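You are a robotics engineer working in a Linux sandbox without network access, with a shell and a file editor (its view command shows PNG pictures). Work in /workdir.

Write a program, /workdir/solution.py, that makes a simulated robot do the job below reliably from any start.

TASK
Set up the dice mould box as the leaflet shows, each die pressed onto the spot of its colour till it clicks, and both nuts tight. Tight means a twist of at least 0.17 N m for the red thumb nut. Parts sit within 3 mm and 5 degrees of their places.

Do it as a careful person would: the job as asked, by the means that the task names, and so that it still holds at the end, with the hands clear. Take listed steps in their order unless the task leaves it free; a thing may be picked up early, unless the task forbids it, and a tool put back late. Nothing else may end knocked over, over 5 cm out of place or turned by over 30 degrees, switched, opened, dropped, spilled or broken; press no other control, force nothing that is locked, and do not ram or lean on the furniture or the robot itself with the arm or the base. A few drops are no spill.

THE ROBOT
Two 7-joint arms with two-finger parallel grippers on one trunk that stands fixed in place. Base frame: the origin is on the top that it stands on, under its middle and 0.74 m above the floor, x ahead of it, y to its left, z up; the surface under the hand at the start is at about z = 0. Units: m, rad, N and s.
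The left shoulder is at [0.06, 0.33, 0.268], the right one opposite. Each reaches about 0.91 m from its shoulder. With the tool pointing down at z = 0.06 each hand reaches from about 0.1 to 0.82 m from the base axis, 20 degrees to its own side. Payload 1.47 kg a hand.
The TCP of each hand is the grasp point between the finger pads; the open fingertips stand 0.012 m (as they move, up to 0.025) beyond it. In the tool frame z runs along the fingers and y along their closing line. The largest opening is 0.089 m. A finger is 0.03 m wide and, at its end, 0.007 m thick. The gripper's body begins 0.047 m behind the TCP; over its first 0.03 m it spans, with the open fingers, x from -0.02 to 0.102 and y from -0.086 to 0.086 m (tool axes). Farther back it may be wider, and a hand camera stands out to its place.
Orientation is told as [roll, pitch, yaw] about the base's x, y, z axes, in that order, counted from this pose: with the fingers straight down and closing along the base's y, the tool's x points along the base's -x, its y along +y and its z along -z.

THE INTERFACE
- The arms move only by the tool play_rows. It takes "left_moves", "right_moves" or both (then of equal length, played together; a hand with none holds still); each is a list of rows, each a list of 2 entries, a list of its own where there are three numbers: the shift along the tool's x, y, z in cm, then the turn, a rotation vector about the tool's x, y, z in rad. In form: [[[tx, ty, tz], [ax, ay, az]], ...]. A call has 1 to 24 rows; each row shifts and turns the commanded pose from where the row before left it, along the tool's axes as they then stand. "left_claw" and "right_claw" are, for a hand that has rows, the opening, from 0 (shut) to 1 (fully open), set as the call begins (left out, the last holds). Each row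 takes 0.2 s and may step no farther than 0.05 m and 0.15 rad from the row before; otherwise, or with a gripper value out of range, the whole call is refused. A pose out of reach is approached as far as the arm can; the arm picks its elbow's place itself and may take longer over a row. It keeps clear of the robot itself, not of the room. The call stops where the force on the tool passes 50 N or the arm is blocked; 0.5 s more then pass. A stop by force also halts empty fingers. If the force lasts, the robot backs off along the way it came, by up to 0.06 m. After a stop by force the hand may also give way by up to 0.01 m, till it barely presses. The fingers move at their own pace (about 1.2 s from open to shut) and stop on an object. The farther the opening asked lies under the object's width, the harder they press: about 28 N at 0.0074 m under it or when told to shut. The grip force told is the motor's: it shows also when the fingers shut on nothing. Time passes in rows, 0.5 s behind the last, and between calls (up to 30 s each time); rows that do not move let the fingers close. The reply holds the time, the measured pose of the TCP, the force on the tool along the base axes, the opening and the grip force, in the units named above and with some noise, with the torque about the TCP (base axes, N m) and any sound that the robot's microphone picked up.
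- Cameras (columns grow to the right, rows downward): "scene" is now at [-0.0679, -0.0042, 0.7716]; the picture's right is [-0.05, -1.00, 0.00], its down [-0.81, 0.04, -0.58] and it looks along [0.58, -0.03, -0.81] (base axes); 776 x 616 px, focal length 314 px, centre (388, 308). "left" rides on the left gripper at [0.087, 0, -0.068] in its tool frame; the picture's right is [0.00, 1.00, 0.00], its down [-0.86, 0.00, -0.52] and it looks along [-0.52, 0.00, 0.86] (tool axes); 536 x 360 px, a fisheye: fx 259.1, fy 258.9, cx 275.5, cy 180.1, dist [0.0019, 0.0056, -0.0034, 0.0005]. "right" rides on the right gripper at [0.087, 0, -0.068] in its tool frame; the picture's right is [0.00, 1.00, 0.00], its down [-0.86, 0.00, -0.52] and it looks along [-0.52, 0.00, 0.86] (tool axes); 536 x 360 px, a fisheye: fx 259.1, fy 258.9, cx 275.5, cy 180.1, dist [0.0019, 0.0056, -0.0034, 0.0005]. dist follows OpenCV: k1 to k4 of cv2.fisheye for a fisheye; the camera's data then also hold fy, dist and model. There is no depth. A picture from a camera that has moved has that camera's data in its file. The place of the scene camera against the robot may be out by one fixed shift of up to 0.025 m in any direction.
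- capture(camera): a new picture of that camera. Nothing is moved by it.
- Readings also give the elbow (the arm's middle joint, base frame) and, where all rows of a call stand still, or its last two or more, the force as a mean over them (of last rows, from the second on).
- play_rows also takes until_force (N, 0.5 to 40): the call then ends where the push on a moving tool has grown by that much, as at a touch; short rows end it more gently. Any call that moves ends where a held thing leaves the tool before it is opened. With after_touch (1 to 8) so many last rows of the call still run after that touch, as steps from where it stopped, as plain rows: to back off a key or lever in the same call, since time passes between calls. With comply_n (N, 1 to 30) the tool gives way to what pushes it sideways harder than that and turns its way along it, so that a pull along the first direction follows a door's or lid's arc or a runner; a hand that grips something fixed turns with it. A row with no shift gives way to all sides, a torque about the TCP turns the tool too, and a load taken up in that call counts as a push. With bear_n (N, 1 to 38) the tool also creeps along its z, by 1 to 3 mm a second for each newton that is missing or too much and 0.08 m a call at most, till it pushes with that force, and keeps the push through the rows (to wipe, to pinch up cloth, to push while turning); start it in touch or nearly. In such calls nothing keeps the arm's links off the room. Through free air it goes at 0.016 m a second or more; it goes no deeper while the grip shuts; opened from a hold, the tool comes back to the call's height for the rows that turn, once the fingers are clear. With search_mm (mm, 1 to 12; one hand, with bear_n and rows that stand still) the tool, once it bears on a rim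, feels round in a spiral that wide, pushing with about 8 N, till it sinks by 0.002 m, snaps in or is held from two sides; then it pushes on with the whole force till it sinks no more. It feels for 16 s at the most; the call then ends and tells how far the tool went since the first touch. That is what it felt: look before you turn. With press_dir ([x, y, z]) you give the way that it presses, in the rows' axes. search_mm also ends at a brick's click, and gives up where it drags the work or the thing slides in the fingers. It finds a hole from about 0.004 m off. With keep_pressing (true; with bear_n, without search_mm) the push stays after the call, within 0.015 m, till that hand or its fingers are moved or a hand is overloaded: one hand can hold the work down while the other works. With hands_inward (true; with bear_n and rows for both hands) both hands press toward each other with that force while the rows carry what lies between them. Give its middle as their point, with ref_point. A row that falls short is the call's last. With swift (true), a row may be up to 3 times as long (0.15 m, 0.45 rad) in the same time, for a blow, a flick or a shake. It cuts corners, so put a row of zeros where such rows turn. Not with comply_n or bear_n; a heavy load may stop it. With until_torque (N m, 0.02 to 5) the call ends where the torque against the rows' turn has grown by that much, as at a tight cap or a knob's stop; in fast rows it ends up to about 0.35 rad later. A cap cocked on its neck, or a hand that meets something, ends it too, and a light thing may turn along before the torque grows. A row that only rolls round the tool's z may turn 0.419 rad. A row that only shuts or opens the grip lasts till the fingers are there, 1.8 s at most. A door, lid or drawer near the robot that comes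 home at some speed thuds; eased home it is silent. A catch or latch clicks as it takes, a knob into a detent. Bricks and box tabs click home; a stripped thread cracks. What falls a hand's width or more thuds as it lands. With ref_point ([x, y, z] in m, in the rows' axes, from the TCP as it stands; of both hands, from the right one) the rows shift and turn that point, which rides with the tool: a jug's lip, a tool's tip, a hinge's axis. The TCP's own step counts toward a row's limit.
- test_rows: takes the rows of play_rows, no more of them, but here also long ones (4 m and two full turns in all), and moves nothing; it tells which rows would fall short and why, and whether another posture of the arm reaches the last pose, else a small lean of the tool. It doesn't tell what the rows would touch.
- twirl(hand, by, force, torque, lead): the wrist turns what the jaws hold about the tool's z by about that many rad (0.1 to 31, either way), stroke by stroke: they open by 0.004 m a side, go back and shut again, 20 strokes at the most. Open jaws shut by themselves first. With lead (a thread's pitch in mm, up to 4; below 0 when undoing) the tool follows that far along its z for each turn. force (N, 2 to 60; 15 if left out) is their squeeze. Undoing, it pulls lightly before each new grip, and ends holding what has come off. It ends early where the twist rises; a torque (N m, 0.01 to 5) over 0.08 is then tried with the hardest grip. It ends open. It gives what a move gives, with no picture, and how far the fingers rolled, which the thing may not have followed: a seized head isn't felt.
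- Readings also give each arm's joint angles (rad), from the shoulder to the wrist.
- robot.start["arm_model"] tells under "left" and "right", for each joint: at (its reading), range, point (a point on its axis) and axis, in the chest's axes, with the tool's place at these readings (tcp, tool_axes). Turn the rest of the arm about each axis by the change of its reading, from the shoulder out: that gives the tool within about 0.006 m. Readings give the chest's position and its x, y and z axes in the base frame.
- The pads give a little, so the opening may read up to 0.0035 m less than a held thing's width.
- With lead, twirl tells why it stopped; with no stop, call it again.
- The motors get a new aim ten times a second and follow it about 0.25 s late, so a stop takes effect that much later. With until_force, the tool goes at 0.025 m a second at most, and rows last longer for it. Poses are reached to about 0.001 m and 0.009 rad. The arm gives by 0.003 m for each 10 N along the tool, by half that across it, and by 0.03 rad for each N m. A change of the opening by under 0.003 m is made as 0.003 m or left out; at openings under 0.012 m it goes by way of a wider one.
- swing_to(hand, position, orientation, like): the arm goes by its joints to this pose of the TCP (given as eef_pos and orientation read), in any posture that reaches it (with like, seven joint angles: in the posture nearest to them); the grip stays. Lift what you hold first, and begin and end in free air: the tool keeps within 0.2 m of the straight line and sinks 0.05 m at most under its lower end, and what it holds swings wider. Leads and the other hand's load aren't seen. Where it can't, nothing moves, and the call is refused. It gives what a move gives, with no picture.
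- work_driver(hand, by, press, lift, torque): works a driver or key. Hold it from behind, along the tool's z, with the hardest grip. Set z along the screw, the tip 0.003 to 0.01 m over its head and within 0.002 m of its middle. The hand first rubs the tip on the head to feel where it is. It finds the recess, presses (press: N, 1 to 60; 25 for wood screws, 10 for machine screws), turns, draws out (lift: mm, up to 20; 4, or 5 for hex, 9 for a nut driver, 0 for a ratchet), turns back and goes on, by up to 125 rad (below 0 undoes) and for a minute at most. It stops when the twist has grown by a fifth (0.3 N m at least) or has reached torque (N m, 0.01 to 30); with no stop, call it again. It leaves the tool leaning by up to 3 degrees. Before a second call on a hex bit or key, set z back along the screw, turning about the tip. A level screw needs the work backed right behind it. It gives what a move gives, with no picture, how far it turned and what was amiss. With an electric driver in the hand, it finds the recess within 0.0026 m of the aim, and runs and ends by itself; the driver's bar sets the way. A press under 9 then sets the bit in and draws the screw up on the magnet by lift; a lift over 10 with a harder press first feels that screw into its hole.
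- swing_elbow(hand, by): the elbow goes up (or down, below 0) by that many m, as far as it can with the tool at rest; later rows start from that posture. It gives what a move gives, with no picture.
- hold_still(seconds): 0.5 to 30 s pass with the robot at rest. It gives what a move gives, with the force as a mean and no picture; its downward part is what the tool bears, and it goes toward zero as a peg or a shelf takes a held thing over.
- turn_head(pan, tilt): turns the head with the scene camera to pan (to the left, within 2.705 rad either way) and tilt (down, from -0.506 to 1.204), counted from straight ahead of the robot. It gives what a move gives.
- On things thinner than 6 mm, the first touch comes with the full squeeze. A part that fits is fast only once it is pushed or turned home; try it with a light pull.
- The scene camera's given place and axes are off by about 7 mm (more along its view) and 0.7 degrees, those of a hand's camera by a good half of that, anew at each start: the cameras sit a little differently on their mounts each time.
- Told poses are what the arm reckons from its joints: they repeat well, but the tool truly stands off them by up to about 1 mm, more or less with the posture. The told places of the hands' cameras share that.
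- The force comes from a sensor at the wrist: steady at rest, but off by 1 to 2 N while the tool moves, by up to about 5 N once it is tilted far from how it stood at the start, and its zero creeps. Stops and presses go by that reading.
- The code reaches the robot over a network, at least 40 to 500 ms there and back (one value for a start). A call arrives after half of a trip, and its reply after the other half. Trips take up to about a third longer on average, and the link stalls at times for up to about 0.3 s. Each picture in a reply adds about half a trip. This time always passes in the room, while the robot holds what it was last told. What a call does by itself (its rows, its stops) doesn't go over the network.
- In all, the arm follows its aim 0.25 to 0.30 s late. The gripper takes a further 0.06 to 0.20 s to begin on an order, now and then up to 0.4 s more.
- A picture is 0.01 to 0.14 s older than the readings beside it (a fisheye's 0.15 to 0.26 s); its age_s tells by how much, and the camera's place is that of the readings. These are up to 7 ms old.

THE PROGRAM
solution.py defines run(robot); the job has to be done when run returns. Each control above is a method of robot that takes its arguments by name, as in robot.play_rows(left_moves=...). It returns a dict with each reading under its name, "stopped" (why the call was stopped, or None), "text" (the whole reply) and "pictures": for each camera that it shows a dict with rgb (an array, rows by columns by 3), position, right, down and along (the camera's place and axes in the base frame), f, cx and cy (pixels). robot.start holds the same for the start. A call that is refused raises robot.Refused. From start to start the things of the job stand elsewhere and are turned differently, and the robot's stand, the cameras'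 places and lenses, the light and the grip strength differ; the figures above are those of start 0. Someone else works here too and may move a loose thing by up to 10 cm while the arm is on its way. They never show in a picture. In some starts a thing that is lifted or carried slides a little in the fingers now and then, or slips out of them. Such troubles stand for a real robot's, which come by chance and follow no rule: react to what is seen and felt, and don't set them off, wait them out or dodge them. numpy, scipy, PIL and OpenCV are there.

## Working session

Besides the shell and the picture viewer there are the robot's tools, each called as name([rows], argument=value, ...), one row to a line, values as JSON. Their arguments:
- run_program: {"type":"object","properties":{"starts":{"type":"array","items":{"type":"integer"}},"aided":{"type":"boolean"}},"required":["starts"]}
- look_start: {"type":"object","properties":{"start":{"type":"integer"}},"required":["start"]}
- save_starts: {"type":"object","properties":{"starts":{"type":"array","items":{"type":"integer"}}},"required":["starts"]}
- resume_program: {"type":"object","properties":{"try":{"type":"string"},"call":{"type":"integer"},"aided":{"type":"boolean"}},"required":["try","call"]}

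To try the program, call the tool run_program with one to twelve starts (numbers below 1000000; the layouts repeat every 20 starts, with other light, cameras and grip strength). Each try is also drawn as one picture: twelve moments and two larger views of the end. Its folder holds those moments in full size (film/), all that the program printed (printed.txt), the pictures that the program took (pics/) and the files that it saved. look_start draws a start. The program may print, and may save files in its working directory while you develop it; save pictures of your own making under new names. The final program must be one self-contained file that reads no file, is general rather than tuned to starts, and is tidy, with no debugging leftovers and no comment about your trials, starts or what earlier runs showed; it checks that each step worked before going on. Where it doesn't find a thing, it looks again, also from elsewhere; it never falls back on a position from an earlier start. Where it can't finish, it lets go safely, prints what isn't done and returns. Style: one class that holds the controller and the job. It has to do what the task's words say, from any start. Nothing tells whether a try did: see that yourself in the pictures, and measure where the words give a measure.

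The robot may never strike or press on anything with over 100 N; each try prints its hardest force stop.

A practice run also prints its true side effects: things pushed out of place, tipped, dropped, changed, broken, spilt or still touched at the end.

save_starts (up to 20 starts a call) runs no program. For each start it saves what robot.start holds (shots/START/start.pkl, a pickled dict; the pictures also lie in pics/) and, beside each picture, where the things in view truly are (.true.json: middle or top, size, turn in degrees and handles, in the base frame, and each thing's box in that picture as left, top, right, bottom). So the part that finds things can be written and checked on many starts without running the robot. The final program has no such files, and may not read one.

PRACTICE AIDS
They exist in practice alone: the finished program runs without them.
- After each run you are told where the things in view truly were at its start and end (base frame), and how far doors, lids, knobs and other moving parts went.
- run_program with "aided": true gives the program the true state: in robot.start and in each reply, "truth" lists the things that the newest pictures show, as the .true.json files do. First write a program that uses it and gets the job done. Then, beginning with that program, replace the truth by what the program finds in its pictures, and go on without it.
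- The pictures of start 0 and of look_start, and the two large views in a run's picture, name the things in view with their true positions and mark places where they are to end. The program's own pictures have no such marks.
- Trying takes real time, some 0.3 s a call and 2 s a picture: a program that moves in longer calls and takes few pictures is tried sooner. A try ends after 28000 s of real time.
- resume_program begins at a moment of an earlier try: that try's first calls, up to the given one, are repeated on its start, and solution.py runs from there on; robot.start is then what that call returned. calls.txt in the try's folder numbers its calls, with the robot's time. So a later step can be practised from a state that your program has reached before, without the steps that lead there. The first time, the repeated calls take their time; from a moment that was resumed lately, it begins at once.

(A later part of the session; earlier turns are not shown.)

```bash
cd /workdir && wc -l dev/*.py && cat dev/mk.sh && cat dev/job.py
```

```text
   312 dev/ctl.py
   101 dev/dbg.py
   123 dev/geo.py
   532 dev/job.py
   170 dev/parts.py
    36 dev/probe.py
   398 dev/see.py
   254 dev/vis.py
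  1926 total
#!/bin/sh
# usage: mk.sh [debug files...]
cd /workdir/dev; cat geo.py vis.py parts.py ctl.py see.py job.py "$@" > /workdir/solution.py; python -m py_compile /workdir/solution.py && wc -l /workdir/solution.py
    # ------------------------------------------------------------------ choosing

    @staticmethod
    def grasps(thing):
        """Ways to take a part: a grip that is ready for its seat if it stands upright, and pinches from above."""
        part = PARTS[thing.kind]
        at = max((thing.pose @ flip for flip in part.flips), key=lambda at: at[2, 2])
        upright, pinches, ways = bool(at[2, 2] > 0.8), part.pinches, []
        if upright:
            ways = [Bag(kind=thing.kind, tool=at @ grip, hold=inv(grip), width=part.width, ready=True, upright=True,
                        cost=40 * (1 + grip[2, 2])) for grip in part.grips]
            pinches = [(carry(grip, UP * (finger_tip(part.width) - 8 * MM)), grip[:3, 1], part.width, 4) for grip in part.grips]
        floor, rot = carry(at, part.shape.points)[:, 2].min(), at[:3, :3]
        for (point, across, width, cost), sign, lean in itertools.product(pinches, (1, -1)[:2 - upright], (0.3, -0.3, 0)[:3 - upright]):
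            line = sign * (rot @ across if across is not None else unit(np.cross(rot[:, 2], UP + 0.01 * rot[:, 0])))
            if abs(line[2]) < 0.6:
                along = turn(line * lean) @ unit(line * line[2] - UP)
                tool = pose(carry(at, point), np.c_[np.cross(line, along), line, along])
                tips = carry(tool, grid((-15 * MM, 15 * MM), (-width / 2 - 0.012, width / 2 + 0.012), (0,)))
                depth = min(8 * MM, (tips[:, 2].min() - floor - MM) / -along[2])
                tool = backed(tool, finger_tip(width) - depth)
                behind = carry(inv(tool) @ at, part.middle)[0] < -2 * MM
                passes = box_gap(gripper_boxes(width + 8 * MM)[:2], carry(inv(tool) @ at, part.shape.cloud)) > 0
                if passes and depth > min(0.15 * width, carry(at, point)[2] - floor - 1.5 * MM):
                    ways.append(Bag(kind=thing.kind, tool=tool, hold=inv(tool) @ at, width=width, ready=False,
                                    upright=upright, cost=cost + 2 * abs(lean) + 0.8 * behind))
        return ways

    @staticmethod
    def rough_grasps(thing):
        """Ways to take a small part anyhow, only to bring it to a better place."""
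        part, ways = PARTS[thing.kind], []
        cloud, middle = carry(thing.pose, part.shape.cloud), carry(thing.pose, part.middle)
        floor = cloud[:, 2].min()
        for yaw, lean in itertools.product(np.arange(16) * np.pi / 8, (0, 0.35, -0.35, 0.65, -0.65)):
            tool = pose(middle, turn(UP * yaw) @ turn(LEFT * lean) @ DOWN) @ pose(-AHEAD * 14 * MM * lean)
            local = carry(inv(tool), cloud)
            sides = local[abs(local[:, 0]) < 15 * MM, 1]
            width, lowest = np.ptp(sides), tool[2, 3] - 15 * MM * abs(np.sin(lean))
            depth = min(5 * MM, (lowest - floor - MM) / np.cos(lean))
            tool = tool @ pose([0, sides.min() + width / 2, depth - finger_tip(width)])
            if width < 0.05 and depth > 0:
                ways.append(Bag(kind=thing.kind, tool=tool, hold=inv(tool) @ thing.pose, width=width, ready=False,
                                upright=True, cost=4 + abs(lean) + 100 * width))
        return ways

    def seating(self, hand, seat, hold, points):
        """The easiest of a part's like poses in its seat for a hand that holds it so."""
        part = PARTS[seat.kind]
        costs = [self.strain(hand, self.base @ seat.pose @ spin @ inv(hold), part.width + 6 * MM, points) for spin in part.spins]
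        return Bag(cost=min(costs), goal=seat.pose @ part.spins[np.argmin(costs)])

    def choose(self, seat, things, hands):
        """The easiest way for one of some hands to fetch one of some parts for a seat; the other hand is then parked."""
        grips, everything, ways = PARTS[seat.kind].grips, self.obstacles(), []
        reach = {(hand, k): min(self.seating(hand, seat, inv(grip), everything).cost, 8)
                 for hand in HANDS for k, grip in enumerate(grips if seat.kind == "frame" else grips[:1])}
        things = [thing for thing in things if not thing.rests] or things
        for grasps in (self.grasps, self.rough_grasps)[:1 + (norm(PARTS[seat.kind].shape.points).max() < 0.06)]:
            for thing in things if min((way.cost for way in ways), default=np.inf) > 13 else ():
                points = self.obstacles(thing)
                for (k, way), hand, play in itertools.product(enumerate(grasps(thing)), hands, (16, 8)):
                    onward = reach.get((hand, k), reach[hand, 0]) if way.ready else 3 + reach[OTHER[hand], 0]
                    shift, angle = apart(self.tool(hand), way.tool)
                    cost = way.cost + onward + 0.5 * (play < 16) + shift + 0.25 * angle + 2 * max(0.4 - thing.score, 0)
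                    cost += self.strain(hand, way.tool, way.width + play * MM, points)
                    cost += sum(2.5 + 2 * (apart(tool, way.tool)[1] < 0.2) for tool in self.misses if apart(tool, way.tool)[0] < 0.015)
                    ways.append(Bag(**{**vars(way), "cost": cost}, thing=thing, hand=hand, opening=way.width + play * MM,
                                    weighed=way.upright))
        while min((way.cost for way in ways), default=np.inf) < 35:
            way = min(ways, key=lambda way: way.cost)
            if not way.weighed:
                way.cost, way.weighed = way.cost + 5 * (not self.second_grips(way)[1]), True
            elif self.barred(way.hand, way.tool):
                way.cost = np.inf
            else:
                return way
        raise RuntimeError(f"no {seat.kind} part is in reach")

    def room_at(self, x, y):
        """How far the table is bare round a point."""
        return self.free_table[abs(MAP_X - x).argmin(), abs(MAP_Y - y).argmin()]

    def second_grips(self, load):
        """The end of a held part that is the freer, and the grips on it that clear the hand, each with a cost."""
        part = PARTS[load.kind]
        cloud = np.vstack([self.hand_cloud(load.width + extra) for extra in (0, 12 * MM)])
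        gaps = np.array([[box_gap(gripper_boxes(part.width + 12 * MM), carry(inv(load.hold @ flip @ grip), cloud))
                          for grip in part.grips] for flip in part.flips])
        flip, gaps = part.flips[gaps.max(1).argmax()], gaps[gaps.max(1).argmax()]
        return flip, [(grip, 1.5 * max(1 - gap / (4 * MM), 0) + 10 * (1 + grip[2, 2])) for grip, gap in zip(part.grips, gaps) if gap > 0.3 * MM]

    def plan_meeting(self, giver):
        """Where a hand offers its load, and the other's grip on it; None if the hands would clash."""
        taker, load = OTHER[giver], self.arms[giver].load
        part, points = PARTS[load.kind], self.obstacles()
        flip, grips = self.second_grips(load)
        if not grips:
            return None
        facing = (load.hold @ flip @ part.grips[0])[:3, 2]
        across = unit(UP - facing)
        side = unit(np.cross(UP + facing - 0.05 * AHEAD, across))
        here, middle = self.tool(giver)[:3, 3], carry(load.hold, part.middle)
        places = [(2 * norm(here[:2] - (x, y)) + 25 * max(0.07 - self.room_at(x, y), 0), x, y)
                  for x in np.arange(0.24, 0.66, 0.05) for y in np.arange(-0.45, 0.46, 0.05)]
        options = sorted((cost + 9 * z + 0.6 * abs(yaw) + 0.7 * abs(roll), x, y, z, yaw, roll) for cost, x, y in places
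                         for z in (0.045, 0.075, 0.11, 0.17) for yaw in (0, 0.4, -0.4, 0.8, -0.8) for roll in (0, 0.4, -0.4, 1.57, -1.57))
        best, tried = Bag(cost=9), 0
        for cost, x, y, z, yaw, roll in options:
            if cost > best.cost - 0.9 or tried > (200 if best.cost < 9 else 3000):
                break
            rot = (turn(UP * (yaw - SIDE[giver] * np.pi / 2)) @ turn(AHEAD * (np.pi + roll))
                   @ np.array([across, side, np.cross(across, side)]))
            offer = pose((x, y, z) - rot @ middle, rot)
            second = offer @ load.hold @ flip
            if all(norm(tool[:3, 3] - 0.3 * tool[:3, 2] - self.arms[hand].points[0]) < 0.72
                   for hand, tool in ((giver, offer), (taker, second @ grips[0][0]))):
                tried += 1
                cost += self.strain(giver, offer, load.width + 12 * MM, points, 20 * MM, load)
                for grip, squeeze in grips if cost < best.cost else ():
                    total = cost + squeeze + self.strain(taker, second @ grip, part.width + 12 * MM, points, 20 * MM)
                    if total < best.cost:
                        best = Bag(cost=total, offer=offer, flip=flip, grip=grip)
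        return best if best.cost < 9 else None

    # ------------------------------------------------------------------ handling

    def approach(self, hand, tool):
        """Brings the open fingers round a part, and gives up if they meet anything on the way."""
        if self.move(hand, tool, 4 * MM, until_force=5):
            if apart(self.tool(hand), tool)[0] > 7 * MM:
                self.move(hand, backed(self.arms[hand].aim, 0.03))
                raise RuntimeError("the fingers met something")
            self.sink(hand, tool, 3)
            self.move(hand, backed(self.arms[hand].aim, MM))

    def sink(self, hand, target, force, step=1.5 * MM):
        """Goes slowly towards a pose till a touch; tells whether there was one."""
        start = self.arms[hand].aim
        count = int(apart(start, target)[0] / step) + 1
        poses = [pose(point, target[:3, :3]) for point in np.linspace(start[:3, 3], target[:3, 3], count + 1)[1:]]
        return self.play(hand, poses, until_force=force)

    def take(self, hand, way):
        """Shuts the fingers on a part and notes how it sits in them."""
        opening = self.arms[hand].opening
        self.grip(hand, 0)
        if not 0.6 * min(way.width, 0.02 if way.upright else 1) < self.width(hand) < way.width + 3.5 * MM:
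            self.let_go(hand, opening)
            raise RuntimeError(f"the fingers did not get the {way.kind} part")
        off = inv(self.tool(hand)) @ way.tool
        hold = pose(off[:3, 3] * [1, 0, 1], turn(turn_vec(off[:3, :3]) * LEFT)) @ way.hold
        self.arms[hand].load = Bag(kind=way.kind, hold=hold, width=self.width(hand), ready=way.ready,
                                   upright=way.upright, taken=way.tool)

    def let_go(self, hand, opening, back=0.05):
        self.arms[hand].load = None
        self.grip(hand, opening)
        self.move(hand, backed(self.arms[hand].aim, back), 0.02)

    def fetch(self, seat):
        """Picks up a part for a seat; gives the hand that holds it. A grasp that fails is avoided later."""
        way = self.choose(seat, self.things(seat.kind), HANDS)
        hand, thing = way.hand, way.thing
        try:
            if "wall" in thing.kind and way.upright and not thing.views:
                sides = [backed(way.tool, 0.06) @ pose(LEFT * side) for side in (0.07, -0.07)]
                side = min(sides, key=lambda view: self.strain(hand, view, way.opening, self.obstacles(), 20 * MM))
                thing.views = [self.alone(self.look_from(hand, side, way.opening), thing.kind, thing)]
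            for _ in range(3):
                view = backed(way.tool, 0.05)
                self.travel(hand, view, way.opening)
                self.inspect(hand, thing)
                way = self.choose(seat, [thing], [hand])
                shift, angle = apart(view, backed(way.tool, 0.05))
                if shift < 10 * MM and angle < 0.4:
                    break
            self.move(hand, backed(way.tool, 0.04), opening=way.opening)
            self.approach(hand, way.tool)
            self.take(hand, way)
        except RuntimeError:
            self.misses.append(way.tool)
            self.failures += 1
            raise
        self.loose, self.failures = [other for other in self.loose if other is not thing], 0
        return hand

    def hand_over(self, giver, meeting):
        """Passes a part to the other hand, which takes it ready for its seat."""
        taker, load = OTHER[giver], self.arms[giver].load
        part = PARTS[load.kind]

        def target():
            return self.tool(giver) @ load.hold @ meeting.flip @ meeting.grip

        self.travel(giver, meeting.offer)
        cams = [self.look(giver)]
        self.refit_load(giver, cams)
        self.travel(taker, backed(target(), 0.06), part.width + 12 * MM)
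        self.move(taker, backed(target(), 0.035))
        if not self.refit_load(giver, cams + [self.look(taker)]):
            raise RuntimeError(f"the {load.kind} part sits askew in the fingers")
        self.move(taker, backed(target(), 0.025))
        self.trim(taker, backed(target(), 0.025))
        self.approach(taker, self.arms[taker].aim @ pose(UP * 0.025))
        self.take(taker, Bag(kind=load.kind, tool=target(), hold=inv(meeting.grip), width=part.width, ready=True, upright=True))
        self.let_go(giver, load.width + 12 * MM)
        self.park(giver)

    def set_down(self, hand):
        """Puts a load on the bare table where both hands reach it; an upright wall or a nut on its rim is tipped over."""
        load = self.arms[hand].load
        part, points = PARTS[load.kind], self.obstacles()
        rot = load.hold[:3, :3].T if load.ready else load.taken[:3, :3]
        tipped = "wall" in load.kind if load.upright else load.kind == "nut"
        if tipped:
            rot = DOWN @ turn(AHEAD * 0.6 if load.upright else LEFT * 1.05 * np.sign(load.hold[0, 2]))
        held = carry(pose(rot=rot) @ load.hold, part.shape.points)
        fingers = carry(pose(rot=rot), self.hand_cloud(load.width))
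        middle = (held.min(0) + held.max(0)) / 2
        over = pose([-middle[0], -middle[1], -min(held[:, 2].min(), fingers[:, 2].min())], rot)
        room = norm((held - middle)[:, :2]).max() + 0.05
        spots = sorted((30 * max(room - self.room_at(x, y), 0) + norm(self.tool(hand)[:2, 3] - (x, y))
                        + sum(12 * max(abs(norm(arm.points[0, :2] - (x, y)) - 0.47) - 0.13, 0) for arm in self.arms.values())
                        + 12 * max(0.28 - x, 0), x, y)
                       for x in np.arange(0.1, 0.75, 0.025) for y in np.arange(-0.5, 0.5, 0.025) if self.room_at(x, y) > room - 0.04)
        options = [(cost, flat_pose(x, y, yaw)) for cost, x, y in spots[:40] for yaw in np.arange(8) * np.pi / 4]
        costs = [cost + self.strain(hand, spot @ over, load.width + 12 * MM, points, 15 * MM)
                 + 100 * max(0.03 - box_gap(np.c_[held.min(0), held.max(0)].reshape(1, 6) , carry(inv(spot @ pose(over[:3, 3])), points)), 0)
                 for cost, spot in options]
        if min(costs, default=np.inf) == np.inf:
< truncated lines 245-254 >
...))

    def press(self, hand, most):
        """Pushes straight down, step by step, till a click or the most force; the arm's give is allowed for."""
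        arm, clicks, zero, start = self.arms[hand], self.clicks, self.force(hand), self.tool(hand)
        tool, points, axes = self.forward(hand, self.joints(hand))
        jac = np.c_[np.cross(axes, tool[:3, 3] - points), axes]
        give = JOINT_GIVE * jac[:, 2] @ jac + np.r_[TOOL_GIVE * UP, 0, 0, 0]
        for _ in range(10):
            push = self.force(hand) - zero
            if self.clicks > clicks or push[2] > most - 2 or self.tool(hand)[2, 3] < start[2, 3] - 6 * MM:
                break
            step = -min(7, most - push[2]) * give + np.r_[1.5 * TOOL_GIVE * push[:2], 0, 0, 0, 0]
            if self.play(hand, [pose(arm.aim[:3, 3] + step[:3], turn(step[3:]) @ arm.aim[:3, :3])] * 2, expect="blocked"):
                break
        self.move(hand, pose(self.tool(hand)[:3, 3], start[:3, :3]), 6 * MM)

    def feel_top(self, hand, kind, place, above):
        """Touches the top of a part in its seat with the fingertips; gives how far it stands above where it should."""
        opening, level = PARTS[kind].crown
        tool = tool_down(place[:3, 3] + UP * (level + finger_tip(opening)), heading(self.tool(hand)[:3, 1]) - np.pi / 2)
        self.move(hand, raised(tool, above + 0.012), opening=opening)
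        self.grip(hand, opening)
        touched = self.sink(hand, raised(tool, -8 * MM), 3)
        return self.tool(hand)[2, 3] - tool[2, 3] if touched else -np.inf

    def slot_in(self, hand, tool, entry):
        """Lowers a wall into its grooves. It pecks round for them, since a dragging wall would upset the posts."""
        for shift in np.array([(0, 0), (0, 0.7), (0, -0.7), (1.1, 0), (-1.1, 0), (0, 1.5), (0, -1.5)]) * MM:
            start = raised(tool @ pose([*shift, 0]), entry + 5 * MM)
            if self.move(hand, start, 4 * MM, until_force=4):
                return False
            self.trim(hand, start)
            bottom = raised(self.arms[hand].aim, -entry - 8 * MM)
            if not self.sink(hand, raised(bottom, entry - 4 * MM), 3):
                self.sink(hand, bottom, 5, 2.5 * MM)
            if self.tool(hand)[2, 3] - tool[2, 3] < entry - 16 * MM:
                return True
            self.lift(hand, start[2, 3] - self.tool(hand)[2, 3], 6 * MM)
        return False

    def lower_in(self, hand, tool, entry):
        """Lowers a part into its seat, feeling for the mouth if it lands on the rim; tells whether it went in."""
        def height():
            return self.tool(hand)[2, 3] - tool[2, 3]

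        clicks, width, near = self.clicks, self.width(hand), (1.2 if self.arms[hand].load.kind == "nut" else 3.3) * MM
        if self.move(hand, raised(tool, entry + 5 * MM), 4 * MM, until_force=5):
            return False
        self.trim(hand, raised(tool, entry + 5 * MM))
        bottom = raised(self.arms[hand].aim, -entry - 5 * MM)
        touched = self.sink(hand, raised(bottom, max(entry - 8 * MM, -3 * MM)), 4)
        for _ in range(3):
            if not touched:
                here = self.arms[hand].aim
                self.sink(hand, raised(here, bottom[2, 3] - 3 * MM - here[2, 3]), 5, 2.5 * MM)
            before = height()
            if before < near or self.clicks > clicks:
                break
            held = self.play(hand, [self.arms[hand].aim] * 2, expect="", bear_n=8, search_mm=3)
            self.arms[hand].aim, touched = self.tool(hand), False
            if abs(self.width(hand) - width) > 1.5 * MM:
                return self.clicks > clicks
            if before - height() < MM:
                return held and before < 4.5 * MM
        return -4.5 * MM < height() < near or self.clicks > clicks

    def insert(self, hand, seat, goal):
        """Brings the load over its seat, looks at both and lowers it in; gives the hand's pose for it."""
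        part, load, wall = PARTS[seat.kind], self.arms[hand].load, "wall" in seat.kind
        hover = 0.045 if seat.kind in SPOTS else part.entry + 0.022
        self.travel(hand, raised(self.base @ goal @ inv(load.hold), hover))
        seat.tried = True
        for attempt in range(3):
            cam = self.look(hand)
            if not self.refit_base([cam]):
                raise RuntimeError("the base is not where it was")
            if wall or not self.refit_load(hand, [cam]) or attempt:
                cams = [cam] + self.side_view(hand)
                if not self.refit_load(hand, cams) and cams[1:]:
                    raise RuntimeError(f"the {seat.kind} part sits askew in the fingers")
            tool = self.base @ goal @ inv(load.hold)
            if (self.slot_in if wall else self.lower_in)(hand, tool, part.entry):
                return tool
            self.move(hand, raised(tool, hover), 0.015)
        raise RuntimeError(f"the {seat.kind} part does not go into its seat")

    def put_in(self, hand, seat):
        """Sets the load into its seat. A die is home once it has clicked, whatever happens next."""
        load, clicks, die = self.arms[hand].load, self.clicks, seat.kind in SPOTS
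        goal = self.seating(hand, seat, load.hold, self.obstacles()).goal
        try:
            tool = self.insert(hand, seat, goal)
            if die and self.clicks == clicks:
                self.press(hand, 20)
            above = max(self.tool(hand)[2, 3] - tool[2, 3], 0)
            place = pose([*(self.tool(hand) @ load.hold)[:2, 3], goal[2, 3]])
            self.let_go(hand, max(load.width + 6 * MM, 12 * MM), 0.035)
        finally:
            if die and self.clicks > clicks:
                seat.filled = goal
        self.bring_home(hand, seat, goal, place, above)

    def probe(self, seat):
        """Finds out whether a part that went missing on its way into a seat is in there after all."""
        part, place = PARTS[seat.kind], self.base @ seat.pose
        hand, grip = self.reach_for(seat, place, part.width + 6 * MM)
        self.travel(hand, raised(place @ grip, max(0.045, part.entry + 0.022)), part.width + 6 * MM)
        self.bring_home(hand, seat, seat.pose, place, part.entry)

    def reach_for(self, seat, place, opening):
        """The hand and the grip that get at a part in its seat best; the other hand is parked."""
        points = self.obstacles(seat)
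        hand, grip = min(itertools.product(HANDS, PARTS[seat.kind].grips),
                         key=lambda way: self.strain(way[0], place @ way[1], opening, points) + 40 * way[1][2, 2])
        self.park(OTHER[hand])
        return hand, grip

    def bring_home(self, hand, seat, goal, place, above):
        """Sees to it that a part which stands at a place, at most so far above its seat, is home."""
        clicks, die, seat.tried = self.clicks, seat.kind in SPOTS, False
        try:
            if seat.filled is None and (self.snap_home if die else self.press_home)(hand, seat, place, above):
                seat.filled = goal
        finally:
            if die and self.clicks > clicks:
                seat.filled = goal
        self.lift(hand, 0.03)
        if seat.filled is None:
            raise RuntimeError(f"the {seat.kind} part is not home")

    def snap_home(self, hand, seat, place, above):
        """Presses a die that has not clicked yet harder than a grip could, its point caught between the fingertips."""
        clicks = self.clicks
        for force in (38, 42, 45):
            there = abs(self.feel_top(hand, seat.kind, place, above) + MM) < 3.3 * MM
            if there and self.clicks == clicks:
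                self.press(hand, force)
            self.let_go(hand, 18 * MM, 0.015)
            if self.clicks > clicks or not there:
                return self.clicks > clicks
        self.lift(hand, 0.02)
        seat.doubtful = self.die_is_on(hand, seat)
        return seat.doubtful

    def press_home(self, hand, seat, place, above):
        """Tells whether a part that was let go is home, after pressing it down with the fingertips if need be."""
        if seat.kind == "frame":
            self.lift(hand, 0.05)
            return self.frame_is_on([self.look(hand)])
        if seat.kind == "nut":
            return abs(self.feel_top(hand, seat.kind, place, above)) < 2.5 * MM
        before = np.inf
        for _ in range(4):
            height = self.feel_top(hand, seat.kind, place, above)
            if not 0 < height < before - 0.3 * MM:
                break
            self.press(hand, 12)
            before = above = height
        return -4 * MM < height < 1.5 * MM

    def fill(self, seat):
        """Takes a part to a seat, or as near as a place on the table from where it can go on."""
        if seat.tried and seat.kind != "frame" and len(self.things(seat.kind)) < self.needed(seat.kind):
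            return self.probe(seat)
        hand = self.fetch(seat)
        for passes in range(3):
            load = self.arms[hand].load
            if load.ready and self.seating(hand, seat, load.hold, self.obstacles()).cost < 12:
                return self.put_in(hand, seat)
            meeting = passes < 2 and (not load.upright or "wall" in seat.kind) and self.plan_meeting(hand)
            if not meeting:
                self.misses.append(load.taken)
                return self.set_down(hand)
            self.hand_over(hand, meeting)
            hand = OTHER[hand]

    def turn_nut(self, seat, turns):
        """Turns a nut down by at most so many turns; gives the turns made and whether it came tight."""
        hand, grip = self.reach_for(seat, self.base @ seat.filled, 0.04)
        self.travel(hand, raised(self.base @ seat.filled @ grip, 0.045), 0.04)
        cam = self.alone(self.look(hand), "nut", seat)
        found = fit([cam], [PARTS["nut"].shape], self.base @ seat.filled, (2, 2, 0.3, 0, 0, 0))
        if found.score < 0.25:
            seat.filled = None
            raise RuntimeError("a nut is not on its rod")
        self.move(hand, raised(found.pose @ grip, 0.015))
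        self.trim(hand, raised(found.pose @ grip, 0.015))
        self.approach(hand, raised(self.arms[hand].aim, -0.015))
        made, stop = 0, ""
        while turns - made > 0.05 and not stop:
            stop = self.call("twirl", hand=hand, by=min(turns - made, 3) * 2 * np.pi, force=15, torque=NUT_TORQUE, lead=THREAD_PITCH)
            made += max(self.now["fingers rolled"] / 2 / np.pi, 0 if stop else 0.1)
        self.arms[hand].aim = self.tool(hand)
        seat.filled = raised(seat.filled, max(-made * THREAD_PITCH * MM, seat.pose[2, 3] - seat.filled[2, 3] - THREAD_LENGTH * MM))
        self.let_go(hand, 0.04, 0.03)
        return made, "torque asked" in stop or any(float(twist) > NUT_LEAST for twist in re.findall(r"about ([\d.]+) N m", stop))

    def tighten(self):
        """Runs one nut nearly down, so that the other cannot lever the frame up, then tightens them in turn."""
        first, second = self.steps[-1]
        if first.filled[2, 3] > first.pose[2, 3] - MM:
            self.turn_nut(first, THREAD_LENGTH / THREAD_PITCH - 1)
        firm = 0
        for seat in (second, first) * 3:
            made, tight = self.turn_nut(seat, 9)
            if not tight:
                raise RuntimeError("a nut does not come tight")
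            firm = firm + 1 if made < 0.25 else 1
            if firm > 1 and seat is second or firm > 2:
                break
        self.tight = True

    # ------------------------------------------------------------------ the job

    def get_ready(self):
        """Finds the base and the leaflet, and calibrates both cameras."""
        for hand in HANDS:
            self.lift(hand, 0.37 - self.tool(hand)[2, 3], opening=0.0)
        for hand in HANDS:
            self.swing(hand, self.station(hand, *PARK))
        cams = []
        for stations in (STATIONS, MORE_STATIONS):
            cams += self.tour(stations)
            self.find_leaflet(cams)
            self.find_base(cams)
            if self.base is not None and self.leaflet is not None:
                break
        if self.base is None:
            raise RuntimeError("the base cannot be found")
        for hand in HANDS:
            cams += self.calibrate(hand, cams)
            self.park(hand)
        self.survey(self.seats[0].kind, [self.without_fingers(self.mounted(cam)) for cam in cams])

    def free_hands(self):
        """Backs out of a block, sets down what the hands hold and parks them."""
        for hand, arm in self.arms.items():
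            arm.aim, retreat, arm.retreat = self.tool(hand), arm.retreat, None
            if arm.load and self.width(hand) < 0.6 * arm.load.width:
                arm.load = None
            if retreat is not None:
                self.move(hand, retreat, 0.015)
        if all(arm.load for arm in self.arms.values()):
            giver = max(HANDS, key=lambda hand: not self.arms[hand].load.ready)
            self.let_go(giver, self.arms[giver].load.width + 12 * MM)
        for hand in sorted(HANDS, key=lambda hand: self.arms[hand].load is not None):
            arm = self.arms[hand]
            if arm.aim[2, 3] < 0.2 and self.in_reach(hand, [backed(arm.aim, 0.04)]):
                self.move(hand, backed(arm.aim, 0.04), 0.015)
            if arm.load:
                self.set_down(hand)
            self.park(hand)

    def give_up(self):
        """Leaves the hands empty and clear as best it can."""
        for _ in range(3):
            try:
                return self.free_hands()
            except RuntimeError as setback:
                print("Setback:", setback)

    def next_seat(self):
        return next((seat for seat in self.seats if seat.filled is None), None)

    def work(self):
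        """Does the leaflet's steps in their order; after a setback it looks at everything afresh."""
        rounds, troubled = 0, False
        while not self.tight and rounds < sum(seat.filled is not None for seat in self.seats) + SPARE_ROUNDS:
            seat, rounds = self.next_seat(), rounds + 1
            try:
                if self.free_table is None:
                    self.get_ready()
                elif troubled:
                    self.free_hands()
                    wary, self.failures = self.failures > 1, self.failures % 2
                    self.survey(seat.kind if seat else "nut", wary=wary)
                    seat = self.next_seat()
                troubled = False
                self.fill(seat) if seat else self.tighten()
            except RuntimeError as setback:
                print("Setback:", setback)
                troubled = True
        self.give_up()
        missing = [f"the {seat.kind} part" for seat in self.seats if seat.filled is None]
        missing += [f"the click of the {seat.kind} die" for seat in self.seats if seat.doubtful]
        missing += ["tightening the nuts"] * (not self.tight)
        print(f"Not done: {', '.join(missing)}." if missing else "Done.")


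def run(robot):
    MouldBoxJob(robot).work()
```

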